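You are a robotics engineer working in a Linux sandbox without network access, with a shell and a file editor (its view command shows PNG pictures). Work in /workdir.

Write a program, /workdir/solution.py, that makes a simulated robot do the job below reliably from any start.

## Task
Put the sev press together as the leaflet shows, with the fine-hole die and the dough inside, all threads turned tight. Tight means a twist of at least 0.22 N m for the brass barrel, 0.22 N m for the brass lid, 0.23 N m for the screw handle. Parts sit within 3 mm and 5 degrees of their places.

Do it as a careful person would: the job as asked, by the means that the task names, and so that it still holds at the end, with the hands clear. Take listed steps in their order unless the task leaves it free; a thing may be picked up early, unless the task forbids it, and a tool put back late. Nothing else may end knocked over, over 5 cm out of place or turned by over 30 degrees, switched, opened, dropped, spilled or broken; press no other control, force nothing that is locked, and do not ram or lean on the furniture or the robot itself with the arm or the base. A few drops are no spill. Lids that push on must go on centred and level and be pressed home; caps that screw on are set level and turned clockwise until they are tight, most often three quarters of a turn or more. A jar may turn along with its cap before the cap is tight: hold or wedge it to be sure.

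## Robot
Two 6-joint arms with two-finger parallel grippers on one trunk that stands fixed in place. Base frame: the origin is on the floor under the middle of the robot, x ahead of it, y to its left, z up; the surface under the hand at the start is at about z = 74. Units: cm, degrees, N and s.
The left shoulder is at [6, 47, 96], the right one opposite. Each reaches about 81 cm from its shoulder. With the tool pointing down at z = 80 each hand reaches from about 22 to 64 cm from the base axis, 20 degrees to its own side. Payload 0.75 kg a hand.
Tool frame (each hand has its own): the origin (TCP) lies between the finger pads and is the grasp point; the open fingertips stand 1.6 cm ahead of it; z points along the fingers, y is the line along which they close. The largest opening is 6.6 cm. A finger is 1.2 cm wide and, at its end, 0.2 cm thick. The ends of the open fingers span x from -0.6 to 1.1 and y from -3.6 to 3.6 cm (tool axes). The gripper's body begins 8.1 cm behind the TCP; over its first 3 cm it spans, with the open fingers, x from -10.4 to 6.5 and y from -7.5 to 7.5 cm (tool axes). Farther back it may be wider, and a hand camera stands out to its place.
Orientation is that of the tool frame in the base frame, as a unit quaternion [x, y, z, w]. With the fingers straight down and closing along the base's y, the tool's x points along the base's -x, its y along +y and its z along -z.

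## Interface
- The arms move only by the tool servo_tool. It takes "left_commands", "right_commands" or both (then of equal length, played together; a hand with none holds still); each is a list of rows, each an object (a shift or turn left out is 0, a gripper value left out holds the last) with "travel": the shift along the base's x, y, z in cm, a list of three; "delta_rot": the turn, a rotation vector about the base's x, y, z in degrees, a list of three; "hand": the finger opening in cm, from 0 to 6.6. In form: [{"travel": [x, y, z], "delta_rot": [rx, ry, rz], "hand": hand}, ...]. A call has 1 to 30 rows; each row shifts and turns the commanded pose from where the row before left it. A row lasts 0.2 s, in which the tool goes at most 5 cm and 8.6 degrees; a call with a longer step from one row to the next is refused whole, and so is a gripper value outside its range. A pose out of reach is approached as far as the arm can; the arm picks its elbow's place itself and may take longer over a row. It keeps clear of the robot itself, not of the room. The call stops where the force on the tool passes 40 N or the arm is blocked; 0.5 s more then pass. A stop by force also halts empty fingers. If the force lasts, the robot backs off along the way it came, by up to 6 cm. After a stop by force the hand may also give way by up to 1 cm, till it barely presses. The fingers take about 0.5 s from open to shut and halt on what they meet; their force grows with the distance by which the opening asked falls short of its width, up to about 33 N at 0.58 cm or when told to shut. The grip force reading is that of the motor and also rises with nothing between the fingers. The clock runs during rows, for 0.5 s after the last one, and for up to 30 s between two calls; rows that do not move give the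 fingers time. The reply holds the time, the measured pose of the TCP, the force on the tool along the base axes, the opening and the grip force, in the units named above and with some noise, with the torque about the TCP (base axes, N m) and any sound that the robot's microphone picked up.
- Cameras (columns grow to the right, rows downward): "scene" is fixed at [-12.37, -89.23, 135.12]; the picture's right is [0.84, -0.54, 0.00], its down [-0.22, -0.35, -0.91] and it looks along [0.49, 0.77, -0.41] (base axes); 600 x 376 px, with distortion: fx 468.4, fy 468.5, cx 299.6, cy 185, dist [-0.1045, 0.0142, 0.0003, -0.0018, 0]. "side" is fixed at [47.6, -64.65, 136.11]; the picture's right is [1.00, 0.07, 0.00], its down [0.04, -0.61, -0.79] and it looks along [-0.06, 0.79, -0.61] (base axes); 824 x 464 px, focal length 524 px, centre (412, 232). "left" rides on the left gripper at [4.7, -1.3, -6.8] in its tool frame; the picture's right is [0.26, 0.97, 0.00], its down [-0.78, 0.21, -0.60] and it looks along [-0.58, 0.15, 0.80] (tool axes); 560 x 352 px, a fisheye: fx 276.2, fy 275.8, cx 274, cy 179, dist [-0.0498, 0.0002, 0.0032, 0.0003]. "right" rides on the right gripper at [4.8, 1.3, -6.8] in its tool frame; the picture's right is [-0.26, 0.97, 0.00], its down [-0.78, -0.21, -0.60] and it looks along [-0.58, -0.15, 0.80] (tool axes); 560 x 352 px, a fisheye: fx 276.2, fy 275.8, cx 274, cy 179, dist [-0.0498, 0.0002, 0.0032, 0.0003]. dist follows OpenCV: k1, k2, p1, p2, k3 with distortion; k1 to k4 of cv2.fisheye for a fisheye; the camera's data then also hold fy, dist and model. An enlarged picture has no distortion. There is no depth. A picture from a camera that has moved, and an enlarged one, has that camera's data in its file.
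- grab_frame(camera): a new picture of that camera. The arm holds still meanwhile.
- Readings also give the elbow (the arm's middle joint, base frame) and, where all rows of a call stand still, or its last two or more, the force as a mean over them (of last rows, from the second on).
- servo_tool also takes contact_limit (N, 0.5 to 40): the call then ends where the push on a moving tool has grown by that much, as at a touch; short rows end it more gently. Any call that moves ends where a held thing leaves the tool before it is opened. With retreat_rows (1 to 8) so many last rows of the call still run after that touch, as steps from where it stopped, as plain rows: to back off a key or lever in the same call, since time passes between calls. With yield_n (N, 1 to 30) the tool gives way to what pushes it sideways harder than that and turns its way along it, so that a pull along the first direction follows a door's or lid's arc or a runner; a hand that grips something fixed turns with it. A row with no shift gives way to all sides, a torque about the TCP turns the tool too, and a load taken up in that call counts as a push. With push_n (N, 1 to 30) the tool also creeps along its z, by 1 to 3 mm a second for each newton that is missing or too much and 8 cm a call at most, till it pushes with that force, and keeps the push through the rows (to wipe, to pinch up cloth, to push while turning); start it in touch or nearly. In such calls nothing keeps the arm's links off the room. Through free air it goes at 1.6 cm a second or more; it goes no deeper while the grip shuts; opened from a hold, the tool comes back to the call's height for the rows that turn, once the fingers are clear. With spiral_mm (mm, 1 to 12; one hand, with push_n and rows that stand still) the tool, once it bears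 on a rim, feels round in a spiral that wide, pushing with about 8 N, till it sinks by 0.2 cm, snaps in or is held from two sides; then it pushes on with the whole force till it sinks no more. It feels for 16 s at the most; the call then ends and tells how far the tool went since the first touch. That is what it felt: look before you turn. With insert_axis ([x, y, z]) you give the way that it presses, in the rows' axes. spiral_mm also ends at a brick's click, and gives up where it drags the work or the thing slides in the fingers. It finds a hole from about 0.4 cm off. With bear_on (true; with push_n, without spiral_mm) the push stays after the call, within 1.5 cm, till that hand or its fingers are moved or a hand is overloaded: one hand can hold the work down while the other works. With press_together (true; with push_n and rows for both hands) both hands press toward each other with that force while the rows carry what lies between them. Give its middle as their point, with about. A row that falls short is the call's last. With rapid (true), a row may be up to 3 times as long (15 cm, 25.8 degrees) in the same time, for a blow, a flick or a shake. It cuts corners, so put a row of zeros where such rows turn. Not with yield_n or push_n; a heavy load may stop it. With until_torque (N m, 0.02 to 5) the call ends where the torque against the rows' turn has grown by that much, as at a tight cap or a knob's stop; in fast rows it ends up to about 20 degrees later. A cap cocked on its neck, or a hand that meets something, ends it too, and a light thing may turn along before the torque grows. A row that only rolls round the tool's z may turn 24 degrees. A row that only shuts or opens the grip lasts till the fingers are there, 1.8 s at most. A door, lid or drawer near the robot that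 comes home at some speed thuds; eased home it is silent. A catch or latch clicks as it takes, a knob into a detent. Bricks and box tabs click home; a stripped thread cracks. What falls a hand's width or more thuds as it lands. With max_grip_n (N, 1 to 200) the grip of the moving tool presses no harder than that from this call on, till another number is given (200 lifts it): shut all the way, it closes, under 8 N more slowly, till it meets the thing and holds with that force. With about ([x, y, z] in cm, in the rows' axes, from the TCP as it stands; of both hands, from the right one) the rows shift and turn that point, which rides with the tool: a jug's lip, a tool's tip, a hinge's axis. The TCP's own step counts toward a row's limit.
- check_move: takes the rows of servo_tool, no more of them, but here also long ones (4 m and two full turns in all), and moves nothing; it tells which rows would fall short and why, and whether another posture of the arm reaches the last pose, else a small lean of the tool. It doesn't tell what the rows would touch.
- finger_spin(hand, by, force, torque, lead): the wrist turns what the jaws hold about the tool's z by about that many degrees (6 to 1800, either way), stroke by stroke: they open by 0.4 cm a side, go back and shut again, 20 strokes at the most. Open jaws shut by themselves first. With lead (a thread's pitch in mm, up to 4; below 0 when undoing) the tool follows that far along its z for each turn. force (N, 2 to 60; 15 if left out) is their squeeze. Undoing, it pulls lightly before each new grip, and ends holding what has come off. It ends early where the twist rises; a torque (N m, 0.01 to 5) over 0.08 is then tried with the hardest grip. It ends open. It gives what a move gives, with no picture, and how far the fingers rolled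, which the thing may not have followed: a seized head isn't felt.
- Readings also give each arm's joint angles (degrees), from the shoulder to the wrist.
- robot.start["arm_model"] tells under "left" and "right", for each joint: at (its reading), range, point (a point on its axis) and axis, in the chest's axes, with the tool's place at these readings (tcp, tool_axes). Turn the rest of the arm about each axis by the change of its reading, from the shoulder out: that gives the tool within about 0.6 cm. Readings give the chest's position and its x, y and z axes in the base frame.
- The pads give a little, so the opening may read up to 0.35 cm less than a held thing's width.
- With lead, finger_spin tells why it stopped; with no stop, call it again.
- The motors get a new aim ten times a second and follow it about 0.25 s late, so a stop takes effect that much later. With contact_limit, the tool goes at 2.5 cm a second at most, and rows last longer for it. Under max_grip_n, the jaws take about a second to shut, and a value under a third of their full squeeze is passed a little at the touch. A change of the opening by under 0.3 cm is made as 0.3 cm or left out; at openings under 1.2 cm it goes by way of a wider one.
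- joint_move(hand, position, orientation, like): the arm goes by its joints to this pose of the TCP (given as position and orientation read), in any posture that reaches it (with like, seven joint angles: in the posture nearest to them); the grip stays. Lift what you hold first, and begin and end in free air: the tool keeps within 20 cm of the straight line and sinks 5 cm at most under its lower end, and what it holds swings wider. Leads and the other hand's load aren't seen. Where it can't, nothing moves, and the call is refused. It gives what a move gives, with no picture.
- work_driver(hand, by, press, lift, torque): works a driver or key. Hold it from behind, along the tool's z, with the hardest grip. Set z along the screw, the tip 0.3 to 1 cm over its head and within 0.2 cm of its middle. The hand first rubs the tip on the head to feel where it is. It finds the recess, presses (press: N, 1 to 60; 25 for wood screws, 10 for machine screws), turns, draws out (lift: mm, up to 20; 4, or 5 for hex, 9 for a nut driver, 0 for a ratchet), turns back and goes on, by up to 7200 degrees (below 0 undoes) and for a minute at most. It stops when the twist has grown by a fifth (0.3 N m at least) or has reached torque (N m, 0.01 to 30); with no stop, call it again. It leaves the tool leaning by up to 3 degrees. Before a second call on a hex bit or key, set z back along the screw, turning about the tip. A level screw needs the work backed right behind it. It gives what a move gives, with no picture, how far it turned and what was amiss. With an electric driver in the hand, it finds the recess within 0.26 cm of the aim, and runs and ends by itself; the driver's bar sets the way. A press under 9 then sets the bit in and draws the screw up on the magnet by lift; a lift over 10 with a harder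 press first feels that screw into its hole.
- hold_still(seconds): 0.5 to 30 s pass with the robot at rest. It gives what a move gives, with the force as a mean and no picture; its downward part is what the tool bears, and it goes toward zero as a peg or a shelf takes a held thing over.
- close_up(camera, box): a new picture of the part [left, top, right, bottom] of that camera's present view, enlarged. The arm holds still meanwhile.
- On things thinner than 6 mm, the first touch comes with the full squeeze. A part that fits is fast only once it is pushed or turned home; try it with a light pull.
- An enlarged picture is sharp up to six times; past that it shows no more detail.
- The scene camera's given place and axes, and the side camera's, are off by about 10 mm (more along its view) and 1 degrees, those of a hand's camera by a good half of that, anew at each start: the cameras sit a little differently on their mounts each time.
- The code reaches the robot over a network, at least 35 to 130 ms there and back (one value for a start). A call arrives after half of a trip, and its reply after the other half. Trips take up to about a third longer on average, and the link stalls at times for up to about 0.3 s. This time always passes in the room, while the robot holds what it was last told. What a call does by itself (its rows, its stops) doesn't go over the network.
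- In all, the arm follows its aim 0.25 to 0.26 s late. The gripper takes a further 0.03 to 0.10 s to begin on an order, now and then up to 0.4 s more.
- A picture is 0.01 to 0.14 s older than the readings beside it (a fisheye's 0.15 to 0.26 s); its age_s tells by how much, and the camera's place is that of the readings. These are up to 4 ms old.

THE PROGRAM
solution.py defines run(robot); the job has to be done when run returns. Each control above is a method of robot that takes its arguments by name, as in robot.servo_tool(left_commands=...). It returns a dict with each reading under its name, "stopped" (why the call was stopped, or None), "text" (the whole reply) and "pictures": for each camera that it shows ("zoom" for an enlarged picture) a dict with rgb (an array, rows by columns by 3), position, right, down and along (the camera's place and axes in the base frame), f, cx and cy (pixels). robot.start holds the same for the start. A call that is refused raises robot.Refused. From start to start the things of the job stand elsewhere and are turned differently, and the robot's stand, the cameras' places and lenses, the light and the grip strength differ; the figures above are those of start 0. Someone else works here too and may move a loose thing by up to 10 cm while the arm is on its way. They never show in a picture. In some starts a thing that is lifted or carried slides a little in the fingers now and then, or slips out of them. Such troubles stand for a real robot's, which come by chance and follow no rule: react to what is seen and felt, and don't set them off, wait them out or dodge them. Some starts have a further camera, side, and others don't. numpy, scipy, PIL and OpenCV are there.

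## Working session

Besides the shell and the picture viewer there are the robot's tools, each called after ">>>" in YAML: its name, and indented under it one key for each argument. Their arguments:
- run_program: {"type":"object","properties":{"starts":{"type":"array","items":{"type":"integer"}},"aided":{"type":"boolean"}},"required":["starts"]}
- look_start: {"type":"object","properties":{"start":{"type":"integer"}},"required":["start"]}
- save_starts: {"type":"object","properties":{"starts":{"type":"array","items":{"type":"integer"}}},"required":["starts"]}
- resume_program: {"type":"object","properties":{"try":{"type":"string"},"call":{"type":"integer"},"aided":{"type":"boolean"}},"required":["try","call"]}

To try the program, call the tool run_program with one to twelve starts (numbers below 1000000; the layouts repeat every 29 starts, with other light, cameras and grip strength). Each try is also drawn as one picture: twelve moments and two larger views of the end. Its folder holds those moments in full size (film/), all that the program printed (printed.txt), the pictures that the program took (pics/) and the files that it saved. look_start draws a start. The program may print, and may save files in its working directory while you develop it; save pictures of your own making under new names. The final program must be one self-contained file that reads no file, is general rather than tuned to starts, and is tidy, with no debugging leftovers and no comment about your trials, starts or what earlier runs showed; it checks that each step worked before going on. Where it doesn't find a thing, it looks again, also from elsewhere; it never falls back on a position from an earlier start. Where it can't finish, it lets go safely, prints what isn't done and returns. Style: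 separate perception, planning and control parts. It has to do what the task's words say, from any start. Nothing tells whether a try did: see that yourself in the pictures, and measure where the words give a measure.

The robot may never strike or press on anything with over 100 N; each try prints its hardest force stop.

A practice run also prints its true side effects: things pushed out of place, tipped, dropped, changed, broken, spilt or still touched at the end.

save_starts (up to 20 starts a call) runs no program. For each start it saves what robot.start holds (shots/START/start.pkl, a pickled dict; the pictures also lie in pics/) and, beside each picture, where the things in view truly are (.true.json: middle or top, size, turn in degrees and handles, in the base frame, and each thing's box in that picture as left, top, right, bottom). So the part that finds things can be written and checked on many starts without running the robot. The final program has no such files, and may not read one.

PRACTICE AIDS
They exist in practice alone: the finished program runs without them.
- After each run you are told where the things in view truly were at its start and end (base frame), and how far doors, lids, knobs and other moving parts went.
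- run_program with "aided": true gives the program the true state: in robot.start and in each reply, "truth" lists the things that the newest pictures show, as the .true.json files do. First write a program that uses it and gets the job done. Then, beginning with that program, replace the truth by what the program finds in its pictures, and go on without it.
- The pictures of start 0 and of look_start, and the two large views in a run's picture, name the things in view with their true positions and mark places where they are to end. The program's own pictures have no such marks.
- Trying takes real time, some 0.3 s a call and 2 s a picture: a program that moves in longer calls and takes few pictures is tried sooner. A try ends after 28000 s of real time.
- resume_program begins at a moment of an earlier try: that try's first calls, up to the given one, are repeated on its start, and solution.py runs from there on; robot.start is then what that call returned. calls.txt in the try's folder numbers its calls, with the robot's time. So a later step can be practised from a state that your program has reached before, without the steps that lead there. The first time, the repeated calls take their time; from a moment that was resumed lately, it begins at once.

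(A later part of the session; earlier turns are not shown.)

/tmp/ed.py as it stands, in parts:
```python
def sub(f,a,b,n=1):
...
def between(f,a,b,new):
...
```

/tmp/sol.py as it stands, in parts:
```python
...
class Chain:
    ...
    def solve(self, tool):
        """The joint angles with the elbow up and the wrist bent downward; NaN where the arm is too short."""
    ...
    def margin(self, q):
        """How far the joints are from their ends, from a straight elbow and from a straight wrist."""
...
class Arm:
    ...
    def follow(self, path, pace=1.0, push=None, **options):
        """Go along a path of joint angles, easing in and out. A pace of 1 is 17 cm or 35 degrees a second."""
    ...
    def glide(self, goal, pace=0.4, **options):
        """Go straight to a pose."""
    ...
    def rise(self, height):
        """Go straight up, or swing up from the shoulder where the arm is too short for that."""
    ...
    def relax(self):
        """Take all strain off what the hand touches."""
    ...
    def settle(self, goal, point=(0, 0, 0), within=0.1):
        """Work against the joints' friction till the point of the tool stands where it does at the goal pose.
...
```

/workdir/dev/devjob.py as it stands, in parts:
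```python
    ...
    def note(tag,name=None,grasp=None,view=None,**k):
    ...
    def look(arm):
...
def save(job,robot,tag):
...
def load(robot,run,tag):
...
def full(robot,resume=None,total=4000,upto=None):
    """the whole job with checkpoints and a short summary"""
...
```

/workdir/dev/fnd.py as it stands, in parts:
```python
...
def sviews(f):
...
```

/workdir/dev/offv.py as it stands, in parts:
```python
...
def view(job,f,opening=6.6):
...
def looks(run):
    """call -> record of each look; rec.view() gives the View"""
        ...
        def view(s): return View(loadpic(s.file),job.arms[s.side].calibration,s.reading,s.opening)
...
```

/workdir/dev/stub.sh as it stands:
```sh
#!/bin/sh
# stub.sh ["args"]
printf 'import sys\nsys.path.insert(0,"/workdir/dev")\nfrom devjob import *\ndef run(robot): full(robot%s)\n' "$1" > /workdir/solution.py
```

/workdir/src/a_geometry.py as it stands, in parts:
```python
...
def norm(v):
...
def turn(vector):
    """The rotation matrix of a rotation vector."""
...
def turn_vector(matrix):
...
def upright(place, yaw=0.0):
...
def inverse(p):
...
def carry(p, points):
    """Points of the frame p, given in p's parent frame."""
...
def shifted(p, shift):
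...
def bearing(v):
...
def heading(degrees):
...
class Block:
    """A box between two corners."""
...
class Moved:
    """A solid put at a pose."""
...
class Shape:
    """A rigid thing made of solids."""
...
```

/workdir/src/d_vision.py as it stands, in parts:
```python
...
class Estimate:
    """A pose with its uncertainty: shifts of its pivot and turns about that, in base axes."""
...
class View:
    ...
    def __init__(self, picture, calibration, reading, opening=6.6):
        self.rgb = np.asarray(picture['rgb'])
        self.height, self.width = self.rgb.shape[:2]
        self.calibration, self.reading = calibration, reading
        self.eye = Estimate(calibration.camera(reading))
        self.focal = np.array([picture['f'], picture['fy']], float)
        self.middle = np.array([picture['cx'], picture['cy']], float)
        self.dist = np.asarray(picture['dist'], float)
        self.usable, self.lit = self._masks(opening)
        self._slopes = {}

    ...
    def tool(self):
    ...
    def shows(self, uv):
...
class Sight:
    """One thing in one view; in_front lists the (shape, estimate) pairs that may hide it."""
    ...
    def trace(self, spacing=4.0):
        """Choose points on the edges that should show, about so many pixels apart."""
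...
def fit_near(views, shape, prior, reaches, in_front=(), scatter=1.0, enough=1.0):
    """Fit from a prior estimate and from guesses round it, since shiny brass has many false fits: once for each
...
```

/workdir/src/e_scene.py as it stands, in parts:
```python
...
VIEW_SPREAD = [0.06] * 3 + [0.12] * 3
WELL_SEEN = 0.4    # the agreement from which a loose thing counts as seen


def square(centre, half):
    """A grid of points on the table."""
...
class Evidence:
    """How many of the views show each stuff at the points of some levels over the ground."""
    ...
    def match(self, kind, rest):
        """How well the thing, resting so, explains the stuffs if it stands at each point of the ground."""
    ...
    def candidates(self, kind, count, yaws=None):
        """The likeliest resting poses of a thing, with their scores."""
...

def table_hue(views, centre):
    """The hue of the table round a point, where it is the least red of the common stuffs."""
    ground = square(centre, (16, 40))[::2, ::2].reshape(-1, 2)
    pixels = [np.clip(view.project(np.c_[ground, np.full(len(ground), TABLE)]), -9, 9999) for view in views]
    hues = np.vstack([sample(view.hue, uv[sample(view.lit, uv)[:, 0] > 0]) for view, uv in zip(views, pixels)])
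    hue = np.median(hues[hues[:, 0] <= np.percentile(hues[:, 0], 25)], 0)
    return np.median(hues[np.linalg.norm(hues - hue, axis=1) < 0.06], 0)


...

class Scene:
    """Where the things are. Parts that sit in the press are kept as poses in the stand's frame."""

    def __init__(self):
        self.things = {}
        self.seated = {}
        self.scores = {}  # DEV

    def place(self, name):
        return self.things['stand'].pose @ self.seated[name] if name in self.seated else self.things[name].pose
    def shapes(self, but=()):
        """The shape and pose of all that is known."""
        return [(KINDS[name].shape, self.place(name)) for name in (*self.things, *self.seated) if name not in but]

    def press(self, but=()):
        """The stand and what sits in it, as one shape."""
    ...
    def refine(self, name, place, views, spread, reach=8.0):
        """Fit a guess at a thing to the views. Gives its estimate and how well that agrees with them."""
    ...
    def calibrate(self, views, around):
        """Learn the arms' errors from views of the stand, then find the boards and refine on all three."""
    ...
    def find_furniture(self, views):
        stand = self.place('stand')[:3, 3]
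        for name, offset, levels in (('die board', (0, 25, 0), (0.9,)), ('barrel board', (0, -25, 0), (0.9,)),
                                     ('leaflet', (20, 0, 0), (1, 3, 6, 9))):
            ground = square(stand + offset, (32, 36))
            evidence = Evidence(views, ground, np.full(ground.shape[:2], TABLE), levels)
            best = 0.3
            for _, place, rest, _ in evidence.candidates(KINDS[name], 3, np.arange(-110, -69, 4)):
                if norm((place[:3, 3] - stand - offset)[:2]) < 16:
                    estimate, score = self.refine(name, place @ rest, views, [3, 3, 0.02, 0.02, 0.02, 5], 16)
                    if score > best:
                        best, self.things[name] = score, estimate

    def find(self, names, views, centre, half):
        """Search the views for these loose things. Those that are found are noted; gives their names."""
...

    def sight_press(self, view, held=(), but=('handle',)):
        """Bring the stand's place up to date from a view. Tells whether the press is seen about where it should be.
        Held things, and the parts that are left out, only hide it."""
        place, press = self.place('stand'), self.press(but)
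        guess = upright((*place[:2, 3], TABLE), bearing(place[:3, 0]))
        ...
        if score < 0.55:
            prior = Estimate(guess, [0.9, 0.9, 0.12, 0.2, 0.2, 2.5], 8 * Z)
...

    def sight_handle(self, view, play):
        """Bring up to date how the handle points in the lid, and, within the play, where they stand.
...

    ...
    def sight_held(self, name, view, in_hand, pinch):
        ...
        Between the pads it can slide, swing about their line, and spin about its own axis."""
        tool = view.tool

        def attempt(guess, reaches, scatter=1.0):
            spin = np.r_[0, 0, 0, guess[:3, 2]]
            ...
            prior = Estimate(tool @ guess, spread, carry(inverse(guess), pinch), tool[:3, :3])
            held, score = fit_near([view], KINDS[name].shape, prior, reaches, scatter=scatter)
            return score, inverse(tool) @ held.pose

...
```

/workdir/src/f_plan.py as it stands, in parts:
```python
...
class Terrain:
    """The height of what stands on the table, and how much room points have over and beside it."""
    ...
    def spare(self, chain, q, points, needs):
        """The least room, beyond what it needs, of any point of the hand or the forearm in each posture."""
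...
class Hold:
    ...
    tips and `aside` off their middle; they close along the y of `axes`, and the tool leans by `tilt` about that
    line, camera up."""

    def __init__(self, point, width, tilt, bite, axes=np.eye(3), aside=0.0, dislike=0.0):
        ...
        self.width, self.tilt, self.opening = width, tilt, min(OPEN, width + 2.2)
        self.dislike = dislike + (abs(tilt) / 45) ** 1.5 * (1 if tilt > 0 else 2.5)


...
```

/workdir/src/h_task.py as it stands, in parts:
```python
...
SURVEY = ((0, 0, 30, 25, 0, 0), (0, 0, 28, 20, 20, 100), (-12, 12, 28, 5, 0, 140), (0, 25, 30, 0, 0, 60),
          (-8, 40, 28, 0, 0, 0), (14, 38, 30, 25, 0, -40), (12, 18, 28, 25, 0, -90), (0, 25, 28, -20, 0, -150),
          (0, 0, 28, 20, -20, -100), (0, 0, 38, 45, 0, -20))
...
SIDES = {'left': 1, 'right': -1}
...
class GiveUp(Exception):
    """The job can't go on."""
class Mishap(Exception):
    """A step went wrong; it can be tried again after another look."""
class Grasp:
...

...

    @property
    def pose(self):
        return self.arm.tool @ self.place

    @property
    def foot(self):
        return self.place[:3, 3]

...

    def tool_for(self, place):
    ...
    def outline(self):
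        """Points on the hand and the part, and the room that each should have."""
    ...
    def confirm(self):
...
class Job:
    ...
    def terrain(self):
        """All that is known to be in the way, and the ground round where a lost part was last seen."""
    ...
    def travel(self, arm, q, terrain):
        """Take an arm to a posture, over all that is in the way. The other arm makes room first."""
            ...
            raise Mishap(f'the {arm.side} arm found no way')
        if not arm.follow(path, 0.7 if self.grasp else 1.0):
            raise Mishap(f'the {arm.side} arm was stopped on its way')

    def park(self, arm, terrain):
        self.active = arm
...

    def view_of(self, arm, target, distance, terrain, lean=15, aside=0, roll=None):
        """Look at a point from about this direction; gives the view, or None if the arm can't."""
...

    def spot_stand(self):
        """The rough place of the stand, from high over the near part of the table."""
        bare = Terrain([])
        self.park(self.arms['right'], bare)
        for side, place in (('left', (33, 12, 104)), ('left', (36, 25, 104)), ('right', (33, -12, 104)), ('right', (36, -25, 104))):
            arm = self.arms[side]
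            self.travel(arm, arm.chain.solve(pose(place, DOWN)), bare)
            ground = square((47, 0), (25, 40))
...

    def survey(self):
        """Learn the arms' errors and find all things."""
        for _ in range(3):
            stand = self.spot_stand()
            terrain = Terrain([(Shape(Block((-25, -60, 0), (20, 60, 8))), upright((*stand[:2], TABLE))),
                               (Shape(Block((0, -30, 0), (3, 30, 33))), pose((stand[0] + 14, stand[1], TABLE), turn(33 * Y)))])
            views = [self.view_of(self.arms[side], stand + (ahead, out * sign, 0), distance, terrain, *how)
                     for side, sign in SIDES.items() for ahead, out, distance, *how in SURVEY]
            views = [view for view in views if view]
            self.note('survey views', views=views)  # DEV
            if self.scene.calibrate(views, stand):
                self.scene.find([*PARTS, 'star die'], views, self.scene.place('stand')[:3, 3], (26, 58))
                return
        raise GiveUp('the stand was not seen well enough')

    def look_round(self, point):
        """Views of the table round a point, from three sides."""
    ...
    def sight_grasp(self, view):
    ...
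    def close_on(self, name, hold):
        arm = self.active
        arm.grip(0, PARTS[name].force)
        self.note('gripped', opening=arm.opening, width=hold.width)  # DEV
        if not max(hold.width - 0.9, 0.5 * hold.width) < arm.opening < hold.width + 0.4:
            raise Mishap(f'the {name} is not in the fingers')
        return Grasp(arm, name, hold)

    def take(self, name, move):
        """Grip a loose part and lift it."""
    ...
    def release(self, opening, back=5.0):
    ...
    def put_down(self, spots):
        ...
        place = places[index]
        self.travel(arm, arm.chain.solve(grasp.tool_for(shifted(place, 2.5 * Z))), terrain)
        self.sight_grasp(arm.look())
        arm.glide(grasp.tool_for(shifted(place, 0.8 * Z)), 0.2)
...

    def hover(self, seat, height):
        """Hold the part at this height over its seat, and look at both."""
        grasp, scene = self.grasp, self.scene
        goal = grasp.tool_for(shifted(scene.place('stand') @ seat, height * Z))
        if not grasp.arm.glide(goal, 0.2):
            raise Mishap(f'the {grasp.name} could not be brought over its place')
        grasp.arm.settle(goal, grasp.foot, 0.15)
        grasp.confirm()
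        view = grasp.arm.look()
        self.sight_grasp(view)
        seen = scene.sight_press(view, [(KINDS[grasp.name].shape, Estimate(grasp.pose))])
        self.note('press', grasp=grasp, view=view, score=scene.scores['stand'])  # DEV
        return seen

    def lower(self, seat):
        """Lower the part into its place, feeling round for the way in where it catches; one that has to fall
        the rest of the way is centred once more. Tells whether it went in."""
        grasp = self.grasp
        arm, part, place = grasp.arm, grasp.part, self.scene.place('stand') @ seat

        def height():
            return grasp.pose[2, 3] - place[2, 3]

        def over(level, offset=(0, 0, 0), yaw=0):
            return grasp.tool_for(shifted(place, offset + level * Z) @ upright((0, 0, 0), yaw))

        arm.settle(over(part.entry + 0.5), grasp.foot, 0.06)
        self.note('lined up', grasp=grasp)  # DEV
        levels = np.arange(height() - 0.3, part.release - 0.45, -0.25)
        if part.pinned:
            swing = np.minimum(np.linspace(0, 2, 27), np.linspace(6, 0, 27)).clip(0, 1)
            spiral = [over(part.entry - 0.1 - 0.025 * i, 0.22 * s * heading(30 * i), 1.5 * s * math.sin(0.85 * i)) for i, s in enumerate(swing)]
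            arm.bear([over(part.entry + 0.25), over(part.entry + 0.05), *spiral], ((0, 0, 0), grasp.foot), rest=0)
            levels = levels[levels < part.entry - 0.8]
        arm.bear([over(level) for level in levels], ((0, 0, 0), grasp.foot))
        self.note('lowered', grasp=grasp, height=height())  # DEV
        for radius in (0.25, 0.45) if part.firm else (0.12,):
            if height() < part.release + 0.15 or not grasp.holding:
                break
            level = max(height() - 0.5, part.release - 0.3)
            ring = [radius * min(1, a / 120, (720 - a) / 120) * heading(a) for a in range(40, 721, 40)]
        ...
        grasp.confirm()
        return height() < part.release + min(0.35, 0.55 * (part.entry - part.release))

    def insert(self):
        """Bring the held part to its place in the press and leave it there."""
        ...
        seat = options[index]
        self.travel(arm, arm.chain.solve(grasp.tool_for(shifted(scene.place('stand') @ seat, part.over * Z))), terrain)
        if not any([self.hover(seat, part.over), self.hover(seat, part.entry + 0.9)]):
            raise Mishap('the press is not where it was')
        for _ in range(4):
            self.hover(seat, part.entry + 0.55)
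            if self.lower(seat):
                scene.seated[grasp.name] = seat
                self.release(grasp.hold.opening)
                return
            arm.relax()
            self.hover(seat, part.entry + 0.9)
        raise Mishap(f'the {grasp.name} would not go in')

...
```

```bash
cd /workdir && ls dev && grep -n "class Moved" -A32 src/a_geometry.py && grep -n "def inverse" -A8 src/a_geometry.py && cat dev/errs.py dev/ed.py && ls runs | tail -30 | tr '\n' ' '
```

```text
__pycache__
arc1.py
basic.py
build.py
cal1.py
cal_22.pkl
cal_4.pkl
cal_6.pkl
calfit.py
col.py
common.py
det1.py
det2.py
devjob.py
devkit.py
dims.py
ed.py
endtruth.py
errfit.py
errs.py
fing.py
fnd.py
geo_view.py
geofit.py
geofit2.py
gv.py
hf.py
hf2.py
hf3.py
hl.py
leaf.py
mont.py
offv.py
old_kin.py
ortho.py
plan1.py
plan2.py
reach.py
sagfit.py
sl.py
stub.sh
sv.py
t1.py
t2.py
t3.py
tr.py
watchdog.py
190:class Moved:
191-    """A solid put at a pose."""
192-
193-    def __init__(self, solid, place):
194-        self.solid, self.place, self.back, self.stuff = solid, place, inverse(place), solid.stuff
195-        self.corners = carry(place, solid.corners)
196-
197-    def skin(self):
198-        return carry(self.place, self.solid.skin())
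199-
200-    def edges(self, eye, step):
201-        points, tangents = self.solid.edges(carry(self.back, eye), step)
202-        return carry(self.place, points), tangents @ self.place[:3, :3].T
203-
204-    def hit(self, eye, rays):
205-        return self.solid.hit(carry(self.back, eye), rays @ self.place[:3, :3])
206-
207-
208-class Shape:
209-    """A rigid thing made of solids."""
210-
211-    def __init__(self, *solids):
212-        self.solids = solids
213-        self.corners = np.vstack([solid.corners for solid in solids])
214-        self.skin = np.vstack([solid.skin() for solid in solids])
215-
216-    def hit(self, eye, rays):
217-        return np.min([solid.hit(eye, rays) for solid in self.solids], axis=0)
218-
219-    def heights(self, place, ground, side=1):
220-        """Where each solid's top (with side -1, its underside) lies over these points; NaN beside it."""
221-        eye = place[:3, 3] + side * 3000 * Z
222-        rays = np.c_[ground.reshape(-1, 2), np.full(ground[..., 0].size, place[2, 3])] - eye
47:def inverse(p):
48-    return pose(-p[:3, :3].T @ p[:3, 3], p[:3, :3].T)
49-
50-
51-def carry(p, points):
52-    """Points of the frame p, given in p's parent frame."""
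53-    return np.asarray(points, float) @ p[:3, :3].T + p[:3, 3]
54-
55-
"""per part: worst lateral err / tilt err at the last hover, and at the last check: errs.py glob"""
import sys,glob,re,numpy as np
from collections import defaultdict
P=defaultdict(list); C=defaultdict(list)
for d in sorted(glob.glob(f'/workdir/runs/{sys.argv[1]}_*')):
    last=chk=None; tilt=None
    for l in open(d+'/log.txt'):
        w=l.split()
        m=re.search(r'score=(\S+) (\w+) at .* tilt ([\d.]+) \| err \[([^\]]*)\] truetilt (\d+)',l)
        if w[1]=='move': tilt=re.search(r'tilt=(\S+)',l)[1]
        if m and w[1]=='press': last=m
        if m and w[1]=='check': chk=m
        f=lambda m:(np.array(m[4].split(),float),min(abs(float(m[3])-int(m[5])),abs(180-float(m[3])-int(m[5]))))
        if w[1]=='gripped' and chk: e,t=f(chk); C[chk[2]].append(f"{d.split('start')[1]}:{e[2]:.1f}/{t:.0f}"); chk=None
        if w[1]=='lined' and last:
            e,t=f(last); P[last[2]].append(f"{d.split('start')[1]}@{tilt}:{np.hypot(*e[:2]):.2f}/{t:.0f}"); last=None
for n in P: print(n,*P[n])
if 'c' in sys.argv[2:]:
  for n in C: print('CHK',n,*C[n])
def sub(f,a,b,n=1):
    s=open(f).read(); assert s.count(a)>=1,(f,a[:60]); assert n!=1 or s.count(a)==1,(f,a[:60],s.count(a)); open(f,'w').write(s.replace(a,b))
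def between(f,a,b,new):
    s=open(f).read(); i=s.index(a); j=s.index(b,i) if b else len(s); open(f,'w').write(s[:i]+new+s[j:])
a,b,c,d,e,f,g,h=['/workdir/src/'+n+'.py' for n in 'a_geometry b_kinematics c_models d_vision e_scene f_plan g_control h_task'.split()]
032_start19 032_start2 032_start25 032_start9 033_start2 033_start9 034_start14 035_start14 036_start14 036_start25 037_start0 037_start14 037_start2 037_start25 037_start8 037_start9 038_start1 038_start11 038_start12 038_start3 038_start7 038_start8 039_start13 039_start15 039_start16 039_start20 039_start21 039_start26 039_start27 039_start3 
```

```bash
cd /workdir && sed -n 88,190p src/a_geometry.py | grep -n "def \|class " ; sed -n '/^class Lathe/,/^class Block/p' src/a_geometry.py | sed -n '/def hit/,$p'; sed -n '222,240p' src/a_geometry.py
```

```text
3:class Lathe:
7:    def __init__(self, profile, rims, stuff='brass', soft=()):
12:    def skin(self):
16:    def edges(self, eye, step):
44:    def hit(self, o, d):
71:class Block:
74:    def __init__(self, low, high, stuff='brass'):
79:    def skin(self):
82:    def edges(self, eye, step):
96:    def hit(self, eye, rays):
103:class Moved:
    def hit(self, o, d):
        """The multiple of each ray d from o at which it first meets the solid (inf if never)."""
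        dz = np.where(np.abs(d[:, 2]) < 1e-9, 1e-9, d[:, 2])
        flat, mixed = d[:, 0] ** 2 + d[:, 1] ** 2, o[0] * d[:, 0] + o[1] * d[:, 1]
        base = o[0] ** 2 + o[1] ** 2
        best = np.full(len(d), np.inf)
        for (r0, z0), (r1, z1) in zip(self.profile[:-1], self.profile[1:]):
            if abs(z1 - z0) < 1e-6:
                t = (z0 - o[2]) / dz
                r2 = base + 2 * t * mixed + t * t * flat
                on = (t > 0) & (r2 >= min(r0, r1) ** 2) & (r2 <= max(r0, r1) ** 2)
                best = np.where(on, np.minimum(best, t), best)
                continue
            slope = (r1 - r0) / (z1 - z0)
            at_eye = r0 + slope * (o[2] - z0)
            a = flat - (slope * dz) ** 2
            a = np.where(np.abs(a) < 1e-12, 1e-12, a)
            b = mixed - at_eye * slope * dz
            square = b * b - a * (base - at_eye ** 2)
            root = np.sqrt(np.maximum(square, 0))
            for t in ((-b - root) / a, (-b + root) / a):
                z = o[2] + t * dz
                on = (square > 0) & (t > 0) & (z >= min(z0, z1)) & (z <= max(z0, z1))
                best = np.where(on, np.minimum(best, t), best)
        return best


class Block:
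        rays = np.c_[ground.reshape(-1, 2), np.full(ground[..., 0].size, place[2, 3])] - eye
        shares = np.array([solid.hit(carry(inverse(place), eye), rays @ place[:3, :3]) for solid in self.solids])
        return (eye[2] + np.where(np.isinf(shares), np.nan, shares) * rays[:, 2]).reshape(-1, *ground.shape[:-1])

    def hides(self, eye, points, margin=0.15):
        rays = points - eye
        return (1 - self.hit(eye, rays)) * np.linalg.norm(rays, axis=1) > margin

    def edges(self, eye, step):
        """Points and tangents of the edges that can be seen from the eye."""
        found = [solid.edges(eye, step) for solid in self.solids]
        points, tangents = np.vstack([f[0] for f in found]), np.vstack([f[1] for f in found])
        seen = ~self.hides(eye, points)
        return points[seen], tangents[seen]
```

```bash
cd /workdir && python - <<'E'
import sys; sys.path.insert(0,'dev')
from ed import *
sub(a,'''    """A solid put at a pose."""
''','''    """A solid put at a pose, which may also stretch it."""
''')
sub(a,"solid, place, inverse(place), solid.stuff","solid, place, np.linalg.inv(place), solid.stuff")
sub(a,"return self.solid.hit(carry(self.back, eye), rays @ self.place[:3, :3])","return self.solid.hit(carry(self.back, eye), rays @ self.back[:3, :3].T)")
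E
cat > dev/t3.py <<'E'
from offv import *
for run in ['039_start20','039_start26','039_start3','039_start13','039_start15','039_start16','038_start1','038_start7']:
    L=looks(run); R=[r for r in L.values() if r.grasp and r.grasp[0]=='dough']
    for r in R[:1]+R[-1:]:
        v=r.view(); hold=r.grasp[2]; guess=inverse(hold.tool); tool=v.tool; out=[]
        for dy,px in ((None,0),(0,0),(0.15,0),(0.3,0),(0,0.5),(0.15,0.5),(0.3,0.5)):
            sy=1 if dy is None else min(1,(r.opening+dy)/4.2); sx=sy**-px
            S=np.eye(4); S[:3,:3]=np.diag([sx,sy,sx]); S=pose(2.8*Z)@S@pose(-2.8*Z)
            shape=Shape(Moved(DOUGH.solids[0],S))
            spread=np.diag(np.square([0.25, 0.08, 0.25, 1.5, 5, 1.5]))
            prior=Estimate(tool@guess,spread,carry(inverse(guess),hold.pinch),tool[:3,:3])
            held,score=fit_near([v],shape,prior,(8,16)*5)
            d=inverse(tool)@held.pose@hold.tool
            out.append(f"{score:.2f}({turn_vector(d)[1]:.0f},{(carry(d,hold.pinch)-hold.pinch)[1]:.2f})")
        print(run[9:],r.call,hold.tilt,r.opening,*out)
E
cd dev && timeout 550 python t3.py
```

```text
20 289 36 3.72 0.41(4,0.02) 0.62(1,0.04) 0.76(1,-0.01) 0.69(6,-0.05) 0.58(-3,0.08) 0.62(0,-0.03) 0.78(5,-0.07)
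20 393 36 3.72 0.58(-11,-0.05) 0.83(-3,0.07) 0.72(1,0.09) 0.62(-12,-0.01) 0.73(1,0.05) 0.62(1,0.07) 0.53(-9,0.02)
26 620 36 3.59 0.42(2,-0.09) 0.64(-1,-0.02) 0.70(-1,-0.05) 0.62(0,-0.07) 0.52(-1,-0.06) 0.56(-1,-0.09) 0.66(-0,-0.13)
26 713 -45 3.54 0.46(-1,0.10) 0.67(2,-0.03) 0.82(-1,-0.06) 0.67(0,-0.12) 0.63(0,0.00) 0.61(-1,-0.06) 0.81(-1,-0.13)
3 266 48 3.6 0.43(-1,0.02) 0.67(-1,0.04) 0.63(-1,-0.01) 0.51(-2,-0.08) 0.50(4,0.05) 0.63(-0,-0.02) 0.61(-1,-0.07)
3 279 48 3.57 0.57(1,-0.02) 0.75(2,0.07) 0.77(1,0.02) 0.70(1,-0.06) 0.63(5,0.07) 0.70(2,0.00) 0.76(1,-0.05)
13 400 24 3.58 0.36(1,-0.03) 0.85(5,0.05) 0.79(2,0.04) 0.57(0,0.02) 0.42(6,0.04) 0.73(7,0.02) 0.74(3,0.01)
13 412 24 3.58 0.47(1,-0.06) 0.86(7,0.08) 0.79(-1,0.04) 0.65(-0,-0.01) 0.58(2,0.07) 0.65(1,0.07) 0.47(-0,0.03)
15 277 75 3.52 0.40(-4,0.06) 0.62(1,0.02) 0.68(-0,-0.01) 0.43(-2,-0.06) 0.33(1,0.04) 0.45(4,-0.05) 0.69(1,-0.07)
15 313 48 3.58 0.49(2,0.18) 0.82(3,0.06) 0.78(2,0.10) 0.68(3,0.08) 0.62(3,0.00) 0.65(3,0.12) 0.58(0,0.15)
16 286 0 3.86 0.70(1,0.13) 0.57(-1,0.01) 0.76(-0,0.06) 0.74(1,0.11) 0.52(0,0.01) 0.67(-1,0.06) 0.76(1,0.11)
16 298 0 3.86 0.73(3,0.15) 0.66(2,0.03) 0.79(1,0.07) 0.77(2,0.13) 0.64(1,0.02) 0.70(-0,0.06) 0.79(2,0.13)
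1 350 24 3.6 0.56(-3,-0.00) 0.79(-0,0.04) 0.79(-0,0.04) 0.69(-2,0.04) 0.52(-2,-0.04) 0.72(-1,-0.04) 0.77(-0,-0.02)
1 366 24 3.6 0.59(-1,-0.01) 0.87(0,0.05) 0.83(0,0.03) 0.73(1,0.03) 0.65(-1,0.01) 0.81(-0,-0.01) 0.80(0,-0.00)
7 329 24 3.74 0.65(0,-0.14) 0.88(-0,-0.01) 0.79(0,-0.03) 0.69(0,-0.09) 0.65(-1,-0.02) 0.89(-0,-0.04) 0.72(0,-0.06)
7 344 24 3.74 0.64(6,-0.00) 0.90(-0,-0.00) 0.80(0,-0.03) 0.69(0,-0.01) 0.65(2,-0.02) 0.91(-0,-0.04) 0.76(0,-0.06)
```

```bash
cd /workdir && cat > dev/t3.py <<'E'
from offv import *
opts=[(dy,px,pz) for dy in (0.04,0.1,0.16) for px,pz in ((0,0),(0.25,0),(0.25,0.25),(0.5,0))]
A=[];X=[];W=[]
for run in ['039_start20','039_start26','039_start3','039_start13','039_start15','039_start16','038_start1','038_start7']:
    L=looks(run); R=[r for r in L.values() if r.grasp and r.grasp[0]=='dough']
    for r in R[:1]+R[-1:]:
        v=r.view(); hold=r.grasp[2]; guess=inverse(hold.tool); tool=v.tool; out=[];xs=[];ws=[]
        for dy,px,pz in opts:
            sy=min(1,(r.opening+dy)/4.2)
            S=np.eye(4); S[:3,:3]=np.diag([sy**-px,sy,sy**-pz]); S=pose(2.8*Z)@S@pose(-2.8*Z)
            shape=Shape(Moved(DOUGH.solids[0],S))
            spread=np.diag(np.square([0.25, 0.08, 0.25, 1.5, 5, 1.5]))
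            prior=Estimate(tool@guess,spread,carry(inverse(guess),hold.pinch),tool[:3,:3])
            held,score=fit_near([v],shape,prior,(8,16)*5)
            d=inverse(tool)@held.pose
            out.append(score); xs.append(carry(hold.tool@d,2.8*Z)-2.8*Z); ws.append(turn_vector(d@hold.tool)[1])
        A.append(out);X.append(xs);W.append(ws)
A,X,W=map(np.array,(A,X,W))
for i,o in enumerate(opts): print(o,A[:,i].mean().round(3),X[:,i].mean(0).round(2),X[:,i].std(0).round(2),W[:,i].mean().round(1),W[:,i].std().round(1))
E
cd dev && timeout 570 python t3.py
```

```text
(0.04, 0, 0) 0.776 [0.04 0.03 0.08] [0.18 0.04 0.16] 0.8 2.1
(0.04, 0.25, 0) 0.692 [ 0.05  0.02 -0.03] [0.19 0.04 0.17] 0.9 2.1
(0.04, 0.25, 0.25) 0.683 [ 0.04  0.02 -0.1 ] [0.18 0.04 0.17] 1.2 2.3
(0.04, 0.5, 0) 0.627 [ 0.06  0.01 -0.07] [0.18 0.05 0.2 ] 0.7 3.8
(0.1, 0, 0) 0.786 [0.06 0.02 0.03] [0.17 0.04 0.17] 0.3 1.0
(0.1, 0.25, 0) 0.757 [ 0.05  0.01 -0.08] [0.17 0.05 0.19] 0.9 1.8
(0.1, 0.25, 0.25) 0.724 [ 0.06  0.01 -0.12] [0.16 0.05 0.18] 0.7 1.9
(0.1, 0.5, 0) 0.679 [ 0.05  0.   -0.11] [0.19 0.05 0.19] 0.6 2.3
(0.16, 0, 0) 0.754 [ 0.06  0.01 -0.01] [0.16 0.05 0.18] 0.2 1.0
(0.16, 0.25, 0) 0.78 [ 0.06 -0.   -0.1 ] [0.17 0.06 0.19] 0.5 1.6
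(0.16, 0.25, 0.25) 0.763 [ 0.07 -0.01 -0.15] [0.17 0.06 0.2 ] 0.7 1.7
(0.16, 0.5, 0) 0.733 [ 0.06 -0.   -0.17] [0.17 0.06 0.21] 1.0 2.2
```

```bash
cd /workdir && python - <<'E'
import sys; sys.path.insert(0,'dev')
from ed import *
sub(d,"        self.calibration, self.reading = calibration, reading\n","        self.calibration, self.reading, self.opening = calibration, reading, opening\n")
sub(e,'''class Scene:
''','''def held_shape(name, in_hand, opening):
    """The shape of a part between the pads, which flatten the dough."""
    kind, across = KINDS[name], in_hand[1, :3]
    if name != 'dough':
        return kind.shape
    squash = np.eye(3) - np.clip(1 - (opening + 0.1) / 4.2, 0, 0.4) * np.outer(across, across)
    return Shape(Moved(DOUGH.solids[0], pose(kind.middle, squash) @ pose(-kind.middle)))


class Scene:
''')
sub(e,"        tool = view.tool\n\n        def attempt","        tool, shape = view.tool, held_shape(name, in_hand, view.opening)\n\n        def attempt")
sub(e,"held, score = fit_near([view], KINDS[name].shape, prior, reaches, scatter=scatter)","held, score = fit_near([view], shape, prior, reaches, scatter=scatter)")
E
cat > dev/t3.py <<'E'
from offv import *
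import re
from collections import defaultdict
O=defaultdict(list)
for run in sorted(os.path.basename(x) for x in glob.glob('/workdir/runs/03[89]_*')):
    L=looks(run); log={}
    for l in open(f'/workdir/runs/{run}/log.txt'):
        m=re.match(r'(\d+) press score=(\S+) (\w+) at .* err \[([^\]]*)\]',l)
        if m: log[int(m[1])]=(float(m[2]),np.hypot(*np.array(m[4].split(),float)[:2]))
    seen=set()
    for c,r in L.items():
        if c not in log or not r.grasp: continue
        n=r.grasp[0]; key=(n,r.grasp[2].tilt)
        nxt=[k for k in log if c<k<c+12]
        if nxt or key in seen: continue
        seen.add(key)
        v=r.view(); sc=r.scene
        s=Sight(v,sc.press(),Estimate(sc.place('stand')),[(KINDS[n].shape,Estimate(v.tool@r.grasp[1]))]); s.trace()
        ev=np.linalg.eigvalsh(s.normals.T@s.normals)
        O[n].append(f"{run[9:]}@{r.grasp[2].tilt}:{ev[0]:.0f}/{ev[1]:.0f}/{log[c][0]:.2f}/{log[c][1]:.2f}")
for n in O: print(n,*O[n])
E
cd dev && timeout 570 python t3.py
```

```text
Traceback (most recent call last):
  File "/workdir/dev/t3.py", line 6, in <module>
    L=looks(run); log={}
  File "/workdir/dev/offv.py", line 24, in looks
    job=ck(run,[os.path.basename(f)[3:-4] for f in glob.glob(f'/workdir/runs/{run}/ck_*.pkl')][0]); R=[]
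               ~~~~~~~~~~~~~~~~~~~~~~~~~~~~~~~~~~~~~~~~~~~~~~~~~~~~~~~~~~~~~~~~~~~~~~~~~~~~~~~^^^
IndexError: list index out of range
```

```bash
cd /workdir/dev && sed -i "s#glob.glob('/workdir/runs/03\[89\]_\*')):#glob.glob('/workdir/runs/03[89]_*') if glob.glob(x+'/ck_*')):#" t3.py && timeout 570 python t3.py
```

```text
dish 1@24:0/60/0.66/0.09 11@0:35/57/0.64/0.03 12@0:6/105/0.57/0.15 7@0:42/58/0.61/0.10 8@0:0/55/0.80/0.15 13@0:19/46/0.78/0.04 15@0:4/67/0.34/0.24 16@0:0/90/0.44/0.13 20@0:40/57/0.80/0.07 21@0:0/52/0.36/0.30 26@12:0/60/0.85/0.18 27@0:8/93/0.52/0.16 3@0:29/49/0.73/0.07
yoke 1@36:77/155/0.60/0.10 11@0:131/156/0.67/0.09 12@12:123/178/0.62/0.05 7@12:131/182/0.62/0.04 8@0:143/152/0.61/0.12 13@24:99/199/0.61/0.08 15@24:102/172/0.57/0.07 16@0:149/174/0.62/0.17 20@0:125/155/0.66/0.05 21@36:65/162/0.72/0.02 26@36:72/170/0.58/0.05 27@24:106/186/0.62/0.07 3@24:91/172/0.61/0.15
die 1@36:93/259/0.51/0.02 11@12:173/296/0.56/0.14 12@12:154/321/0.57/0.01 7@0:164/277/0.47/0.14 8@0:202/299/0.54/0.13 13@24:130/294/0.63/0.06 15@12:185/351/0.52/0.04 16@48:170/243/0.61/0.13 20@12:186/277/0.72/0.06 21@36:104/260/0.64/0.09 26@36:122/256/0.59/0.11 27@12:166/305/0.60/0.07 3@12:150/329/0.60/0.08
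barrel 1@75:64/159/0.55/0.11 11@48:136/195/0.65/0.11 12@75:83/193/0.62/0.15 7@60:147/179/0.48/0.60 8@75:62/123/0.56/0.20 13@36:89/131/0.62/0.23 15@75:86/165/0.63/0.12 16@36:111/117/0.70/0.14 20@48:147/192/0.61/0.10 21@-90:0/5/0.48/1.07 21@24:113/135/0.60/0.17 26@48:88/154/0.62/0.06 27@48:102/166/0.59/0.07 3@48:124/167/0.59/0.06
dough 1@24:82/154/0.60/0.24 11@0:130/238/0.61/0.06 12@24:40/113/0.68/0.07 7@24:107/199/0.58/0.29 8@0:216/302/0.60/0.17 13@24:105/117/0.54/0.53 15@48:92/193/0.59/0.34 16@0:226/283/0.60/0.25 20@36:106/176/0.66/0.28 21@24:99/193/0.56/0.44 26@36:30/79/0.71/0.21 26@-45:20/43/0.66/0.39 27@12:122/150/0.55/0.89 3@48:65/151/0.51/0.40
piston 1@12:161/260/0.61/0.10 11@24:72/132/0.65/0.07 12@12:89/184/0.68/0.09 7@24:116/196/0.63/0.09 8@24:73/175/0.65/0.04 13@-15:123/212/0.53/0.04 15@36:57/118/0.64/0.10 16@24:82/152/0.71/0.17 20@24:77/144/0.73/0.16 21@24:87/165/0.57/0.30 26@36:41/103/0.63/0.23 27@12:136/194/0.58/0.16 3@36:39/67/0.75/0.09
lid 1@24:59/118/0.64/0.05 11@24:69/113/0.69/0.11 12@24:37/81/0.74/0.05 7@24:74/138/0.69/0.16 8@48:37/65/0.60/0.04 13@24:62/108/0.65/0.11 15@12:90/180/0.70/0.14 16@24:46/105/0.75/0.06 20@48:64/99/0.60/0.13 21@24:51/101/0.59/0.11 26@36:21/43/0.79/0.20 27@12:105/197/0.64/0.04 3@36:25/41/0.75/0.14
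handle 1@54:4/28/0.68/0.03 11@66:32/55/0.43/0.14 12@54:25/77/0.57/0.10 7@54:42/61/0.54/0.06 8@54:20/41/0.52/0.31 13@54:39/77/0.60/0.05 15@54:18/79/0.64/0.16 16@66:7/24/0.62/0.05 20@54:1/7/0.20/0.16 20@66:2/18/0.60/0.16 21@54:20/52/0.57/0.09 26@54:0/3/0.10/0.11 26@66:-0/1/0.07/0.25 26@78:0/0/0.00/0.22 26@-54:33/35/0.61/0.07 27@66:59/91/0.51/0.08 3@54:0/3/0.02/0.24 3@78:10/40/0.42/0.09
```

```bash
cd /workdir && python - <<'E'
import sys; sys.path.insert(0,'dev')
from ed import *
between(e,"    def sight_press(self","    def sight_handle(",'''    def clarity(self, view, held, shift=(0, 0, 0)):
        """How many points of the press's edges, showing past what is held, would fix it in the picture's weakest
        direction, with the hand shifted so."""
        sight = Sight(view, self.press(), Estimate(shifted(self.place('stand'), np.negative(shift))), held)
        sight.trace()
        return np.linalg.eigvalsh(sight.normals.T @ sight.normals)[0]

    def sight_press(self, view, held=(), but=('handle',)):
        """Bring the stand's place up to date from a view. Tells whether the press is seen about where it should be.
        Held things, and the parts that are left out, only hide it."""
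        place, press = self.place('stand'), self.press(but)
        guess = upright((*place[:2, 3], TABLE), bearing(place[:3, 0]))
        in_front = [*held, *((KINDS[name].shape, Estimate(self.place(name))) for name in but if name in self.seated)]
        clear = not held or self.clarity(view, held) > CLEAR
        spread = np.array([0.3, 0.3, 0.08, 0.15, 0.15, 1.5]) * (1 if clear else 0.4)
        stand, score = fit_near([view], press, Estimate(guess, spread, 8 * Z), (6,), in_front)
        if clear and score < 0.55:
            prior = Estimate(guess, [0.9, 0.9, 0.12, 0.2, 0.2, 2.5], 8 * Z)
            wide, better = fit_near([view], press, prior, (24, 12) * (5 if score > 0.42 else 25), in_front, enough=0.6)
            if better > score + 0.04:
                stand, score = wide, better
        self.scores['stand'] = score if clear else -score  # DEV
        if score > (0.33 if clear else 0.55):
            self.things['stand'] = stand
        return clear and score > 0.33

''')
sub(e,"WELL_SEEN = 0.4    # the agreement from which a loose thing counts as seen\n","WELL_SEEN = 0.4    # the agreement from which a loose thing counts as seen\nCLEAR = 12         # the clarity from which a view can tell where the press stands\n")
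sub(f,"        self.dislike = dislike + (abs(tilt) / 45) ** 1.5 * (1 if tilt > 0 else 2.5)\n","        self.dislike = dislike + (abs(tilt) / 45) ** 1.5 * (1 if tilt > 0 else 2.5 if tilt > -70 else np.inf)\n")
sub(f,'''    line, camera up."""''','''    line, camera up. dislike counts against it for putting the part into the press."""''')
sub(h,'''    @property
    def holding(self):''','''    @property
    def in_front(self):
        return [(KINDS[self.name].shape, Estimate(self.pose))]

    @property
    def holding(self):''')
sub(h,'''        if not arm.follow(path, 0.7 if self.grasp else 1.0):
            raise''','''        arrived = arm.follow(path, 0.7 if self.grasp else 1.0)
        if self.grasp:
            self.grasp.confirm()
        if not arrived:
            raise''')
between(h,"    def hover(self","    def lower(self",'''    def hover(self, seat, height):
        """Hold the part at this height over its seat, and look at both. Gives the view, and whether it shows the press."""
        grasp, scene = self.grasp, self.scene
        goal = grasp.tool_for(shifted(scene.place('stand') @ seat, height * Z))
        arrived = grasp.arm.glide(goal, 0.2)
        grasp.confirm()
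        if not arrived:
            raise Mishap(f'the {grasp.name} could not be brought over its place')
        grasp.arm.settle(goal, grasp.foot, 0.15)
        view = grasp.arm.look()
        self.sight_grasp(view)
        seen = scene.sight_press(view, grasp.in_front)
        self.note('press', grasp=grasp, view=view, score=scene.scores['stand'])  # DEV
        return view, seen

    def peek(self, view, terrain):
        """Where the hand and the part hide the press in this view, move aside and look. Tells whether it shows."""
        grasp, arm, scene = self.grasp, self.grasp.arm, self.scene
        shifts = np.array([radius * heading(a) + 0.5 * Z for radius in (2.5, 4, 6, 9) for a in range(0, 360, 45)])
        q = arm.chain.solve(np.array([shifted(arm.tool, shift) for shift in shifts]))
        able = np.flatnonzero((arm.chain.margin(q) > 2) & (np.abs(q - arm.q).max(1) < 30))
        able = able[terrain.spare(arm.chain, q[able], *grasp.outline()) > 0]
        if not len(able):
            return False
        worth = [min(scene.clarity(view, grasp.in_front, shift), 4 * CLEAR) - 3 * norm(shift) for shift in shifts[able]]
        self.travel(arm, q[able[np.argmax(worth)]], terrain)
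        view = arm.look()
        seen = scene.sight_press(view, grasp.in_front)
        self.note('peek', grasp=grasp, view=view, score=scene.scores['stand'], shift=shifts[able[np.argmax(worth)]], worth=max(worth))  # DEV
        return seen

    def approach(self, seat, terrain):
        """Bring the part close over its seat, making sure on the way where the press stands."""
        grasp, part = self.grasp, self.grasp.part
        view, seen = self.hover(seat, part.over)
        if not seen:
            seen = self.peek(view, terrain)
            self.travel(grasp.arm, grasp.arm.chain.solve(grasp.tool_for(shifted(self.scene.place('stand') @ seat, part.over * Z))), terrain)
        if not seen:
            raise Mishap('the press is not where it was')
        self.hover(seat, part.entry + 0.9)
        self.hover(seat, part.entry + 0.55)

''')
sub(h,'''        def over(level, offset''','''        def astray():
            return norm((grasp.pose - place)[:2, 3]) > 0.8 or bool(arm.stopped)

        def over(level, offset''')
sub(h,"            if height() < part.release + 0.15 or not grasp.holding:\n","            if height() < part.release + 0.15 or astray() or not grasp.holding:\n")
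sub(h,"        return height() < part.release + min(0.35, 0.55 * (part.entry - part.release))","        return height() < part.release + min(0.35, 0.55 * (part.entry - part.release)) and not astray()")
between(h,"        if not any([self.hover(seat, part.over)","        raise Mishap(f'the {grasp.name} would not go in')",'''        for _ in range(4):
            self.approach(seat, terrain)
            if self.lower(seat):
                scene.seated[grasp.name] = seat
                self.release(grasp.hold.opening)
                return
            arm.relax()
            arm.glide(shifted(arm.tool, (part.entry + 0.5 - (grasp.pose - scene.place('stand') @ seat)[2, 3]) * Z), 0.2)
''')
E
cat dev/fnd.py | head -30; ls runs/039_start26 | grep -v ov | tr '\n' ' '
```

```text
"""regression of Scene.find on all saved surveys: fnd.py [k n] """
import sys,glob,time
sys.path.insert(0,'/workdir/dev')
from offv import *
def sviews(f):
    raw,cal,sc,T=pickle.load(open(f,'rb')); V=[]
    for c in cal.values(): c.__dict__.setdefault('table_hue',np.array([-0.08,0.06]))
    for left,q,rgb,fo,mid,dist in raw:
        v=View(dict(rgb=rgb,f=fo[0],fy=fo[1],cx=mid[0],cy=mid[1],dist=dist),cal['left' if left else 'right'],q); V.append(v)
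    return V,cal,sc,T
def surveys():
    out=[]
    for d in sorted(glob.glob('/workdir/runs/*')):
        fs=sorted(glob.glob(d+'/views00[3-5]*.pkl'))
        if fs and 'survey views' in open(d+'/log.txt').read(): out.append(fs[0])
    return out
def one(f):
    V,cal,sc,T=sviews(f); t0=time.process_time()
    sc=Scene(); S=[*T['press stand']['centre'][:2],74]
    if not sc.calibrate(V,np.array([*S[:2],75.2])): return 'CAL FAILED'
    st=sc.place('stand')[:3,3]; sc.find([*PARTS,'star die'],V,st,(26,58)); out=[]
    for n in (*PARTS,'star die','die board','barrel board','leaflet'):
        if n not in sc.things: out.append(f'{n}:MISSING'); continue
        if n not in PARTS or N[n] not in T: continue
        p=sc.place(n); t=T[N[n]]; e=carry(p,np.ptp(KINDS[n].shape.corners[:,2])/2*Z)-st-(np.array(t['centre'])-S); dt=angle(p[:3,2],Z)-t['tilt']
        if norm(e)>0.45 or (abs(dt)>5 and abs(dt)<170) or sc.scores[n]<0.43: out.append(f"{n[:3]}:{sc.scores[n]:.2f}/{norm(e):.1f}/{dt:.0f}")
    return ' '.join(out)+' '+str(np.r_[cal['left'].table_hue,cal['right'].table_hue])+f' {time.process_time()-t0:.0f}s'
if __name__=='__main__':
    k,n=(int(x) for x in sys.argv[1:3]); F=[f for f in surveys() if not sys.argv[3:] or any(a+'/' in f for a in sys.argv[3:])]
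    for f in F[k::n]: print(f.split('/')[-2],one(f),flush=True)
calls.txt ck_barrel.pkl ck_die.pkl ck_dish.pkl ck_dough.pkl ck_handle.pkl ck_lid.pkl ck_piston.pkl ck_yoke.pkl film film.png log.txt looks.pkl pics printed.txt solution.py views0044.pkl views1235.pkl 
```

```bash
cd /workdir && python - <<'E'
import sys; sys.path.insert(0,'dev')
from ed import *
between(h,"        view, seen = self.hover(seat, part.over)\n","        self.hover(seat, part.entry + 0.9)\n",'''        view, seen = self.hover(seat, part.over)
        if not seen:
            if not self.peek(view, terrain):
                raise Mishap('the press is not where it was')
            self.carry_over(self.scene.place('stand') @ seat, part.over, terrain)
''')
sub(h,"        grasp, part = self.grasp, self.grasp.part\n        view, seen","        part = self.grasp.part\n        view, seen")
sub(h,"            arm.glide(shifted(arm.tool, (part.entry + 0.5 - (grasp.pose - scene.place('stand') @ seat)[2, 3]) * Z), 0.2)\n","            arm.rise(part.entry - part.release + 0.3)\n")
sub(h,"        self.travel(arm, arm.chain.solve(grasp.tool_for(shifted(scene.place('stand') @ seat, part.over * Z))), terrain)\n","        self.carry_over(scene.place('stand') @ seat, part.over, terrain)\n")
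sub(h,"        self.travel(arm, arm.chain.solve(grasp.tool_for(shifted(place, 2.5 * Z))), terrain)\n","        self.carry_over(place, 2.5, terrain)\n")
sub(h,'''    def park(self''','''    def carry_over(self, place, height, terrain):
        """Take the held part to this height over a place."""
        arm = self.grasp.arm
        self.travel(arm, arm.chain.solve(self.grasp.tool_for(shifted(place, height * Z))), terrain)

    def park(self''')
E
cat > dev/t3.py <<'E'
from fnd import *
import json
for f in sorted(glob.glob('/workdir/shots/*/pics/*scene.true.json'),key=lambda f:int(f.split('/')[3])):
    T=json.load(open(f)); T=T if isinstance(T,list) else T.get('things',T)
    if isinstance(T,list): T={t['name']:t for t in T}
    S=T.get('press stand'); Lf=[t for n,t in T.items() if 'leaflet' in n]
    if S and Lf: print(f.split('/')[3],np.round(np.subtract(Lf[0]['centre'],S['centre'])[:2]).astype(int),Lf[0].get('yaw'),end='; ')
V,cal,sc,T=sviews('/workdir/runs/039_start26/views0044.pkl'); print(); print(T['press stand']['centre'],[ (n,t['centre']) for n,t in T.items() if 'leaf' in n])
sc=Scene(); S=[*T['press stand']['centre'][:2],74]; sc.calibrate(V,np.array([*S[:2],75.2])); print(list(sc.things))
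stand=sc.place('stand')[:3,3]; ground=square(stand+(20,0,0),(32,36))
ev=Evidence(V,ground,np.full(ground.shape[:2],TABLE),(1,3,6,9))
for s,place,rest,_ in ev.candidates(KINDS['leaflet'],6,np.arange(-110,-69,4)):
    e,score=sc.refine('leaflet',place@rest,V,[3,3,0.02,0.02,0.02,5],16); print(round(s,2),place[:2,3],bearing(place[:3,0]),e.pose[:2,3],score)
Image.fromarray(np.vstack([np.hstack([cv2.resize(v.rgb,None,fx=.5,fy=.5) for v in (V+V)[i:i+5]]) for i in (0,5,10,15)])).save('/workdir/m.jpg')
E
cd dev && timeout 570 python t3.py
```

```text
0 [29  3] -91.0; 2 [26 -2] -86.0; 6 [27  1] -91.0; 7 [30 -4] -81.0; 8 [25  4] -86.0; 10 [32  4] -94.0; 11 [31  0] -90.0; 14 [29  4] -81.0; 16 [30  3] -92.0; 17 [33  1] -86.0; 18 [30  0] -84.0; 20 [26 -1] -90.0; 22 [30  1] -86.0; 23 [31  5] -83.0; 27 [27  0] -91.0; 28 [34  0] -81.0; 
[56.8, 0.6, 77.2] [('leaflet', [83.7, 4.3, 87.3])]
['stand', 'die board', 'barrel board', 'leaflet']
0.27 [73.4   5.56] -94.0 [74.2   5.88] 0.7059449940802519
0.26 [73.9   8.56] -94.0 [74.51  9.05] 0.48733009774049163
0.23 [74.4  15.56] -94.0 [75.13 16.82] 0.4960901669434465
0.19 [85.9   7.56] -98.0 [86.44  8.64] 0.20240862972780163
0.19 [80.4   4.56] -70.0 [79.98  4.25] 0.18045663704379866
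0.19 [84.4  15.06] -106.0 [85.1  15.23] 0.19398382756024365
```

```bash
cd /workdir && python - <<'E'
import sys; sys.path.insert(0,'dev')
from ed import *
sub(e,'''def table_hue(''','''def room_behind(stand):
    """The shape and pose of the room behind the stand that the arms keep out of while the leaflet's place isn't known."""
    return Shape(Block((0, -30, 0), (3, 30, 33))), pose((stand[0] + 14, stand[1], TABLE), turn(33 * Y))


def table_hue(''')
sub(e,'''        """The shape and pose of all that is known."""
        return [(KINDS[name].shape, self.place(name)) for name in (*self.things, *self.seated) if name not in but]
''','''        """The shape and pose of all that is in the way."""
        unknown = [] if 'leaflet' in (*self.things, *but) else [room_behind(self.place('stand')[:3, 3])]
        return [(KINDS[name].shape, self.place(name)) for name in (*self.things, *self.seated) if name not in but] + unknown
''')
sub(e,"evidence.candidates(KINDS[name], 3, np.arange(-110, -69, 4))","evidence.candidates(KINDS[name], 5, np.arange(-110, -69, 4))")
between(h,"    def survey(self):","    def look_round(",'''    def survey(self):
        """Learn the arms' errors and find all things. Where a board or the leaflet doesn't show, look from elsewhere."""
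        for farther in (0, 4, -3):
            stand, self.scene = self.spot_stand(), Scene()
            terrain = Terrain([(Shape(Block((-25, -60, 0), (20, 60, 8))), upright((*stand[:2], TABLE))), room_behind(stand)])
            views = [self.view_of(self.arms[side], stand + (ahead + farther, out * sign, 0), distance, terrain, *how)
                     for side, sign in SIDES.items() for ahead, out, distance, *how in SURVEY]
            views = [view for view in views if view]
            self.note('survey views', views=views)  # DEV
            if self.scene.calibrate(views, stand) and all(name in self.scene.things for name in (*FLAT, 'leaflet')):
                break
        if 'stand' not in self.scene.things:
            raise GiveUp('the stand was not seen well enough')
        self.scene.find([*PARTS, 'star die'], views, self.scene.place('stand')[:3, 3], (26, 58))

''')
E
grep -n "def stand_clear" -A8 src/h_task.py; dev/stub.sh
```

```text
557:    def stand_clear(self):
558-        for arm in [self.active] * bool(self.active):
559-            try:
560-                self.park(arm, self.terrain())
561-            except Mishap:
562-                arm.glide(arm.tool @ pose(-6 * Z), 0.3)
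563-
564-    def run(self):
565-        try:
```

```bash
cd /workdir && python - <<'E'
import sys; sys.path.insert(0,'dev')
from ed import *
sub(e,"        unknown = [] if 'leaflet' in (*self.things, *but) else [room_behind(self.place('stand')[:3, 3])]\n","        unknown = [room_behind(self.place('stand')[:3, 3])] if {'stand', 'leaflet'} & {*self.things, *but} == {'stand'} else []\n")
sub(h,"    def spot_stand(self):","    def spot_stand(self, terrain):")
sub(h,"        bare = Terrain([])\n        self.park(self.arms['right'], bare)","        self.park(self.active or self.arms['right'], terrain)")
sub(h,"arm.chain.solve(pose(place, DOWN)), bare)","arm.chain.solve(pose(place, DOWN)), terrain)")
sub(h,"        for farther in (0, 4, -3):\n            stand, self.scene = self.spot_stand(), Scene()","        terrain = Terrain([])\n        for farther in (0, 4, -3):\n            stand, self.scene = self.spot_stand(terrain), Scene()")
sub(h,'''        for arm in [self.active] * bool(self.active):
            try:
                self.park(arm, self.terrain())
            except Mishap:
                arm.glide(arm.tool @ pose(-6 * Z), 0.3)
''','''        arm = self.active
        if arm is None:
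            return
        try:
            self.park(arm, self.terrain())
        except Mishap:
            arm.glide(arm.tool @ pose(-6 * Z), 0.3)
''')
E
python - <<'E'
s=open('/workdir/src/e_scene.py').read()
s=s.replace("""        unknown = [room_behind(self.place('stand')[:3, 3])] if {'stand', 'leaflet'} & {*self.things, *but} == {'stand'} else []
        return [(KINDS[name].shape, self.place(name)) for name in (*self.things, *self.seated) if name not in but] + unknown
""","""        shapes = [(KINDS[name].shape, self.place(name)) for name in (*self.things, *self.seated) if name not in but]
        if 'stand' in self.things and 'leaflet' not in (*self.things, *but):
            shapes.append(room_behind(self.place('stand')[:3, 3]))
        return shapes
""")
open('/workdir/src/e_scene.py','w').write(s)
E
cd dev && timeout 100 python -c "import devjob"
```

```text
(no output)
```

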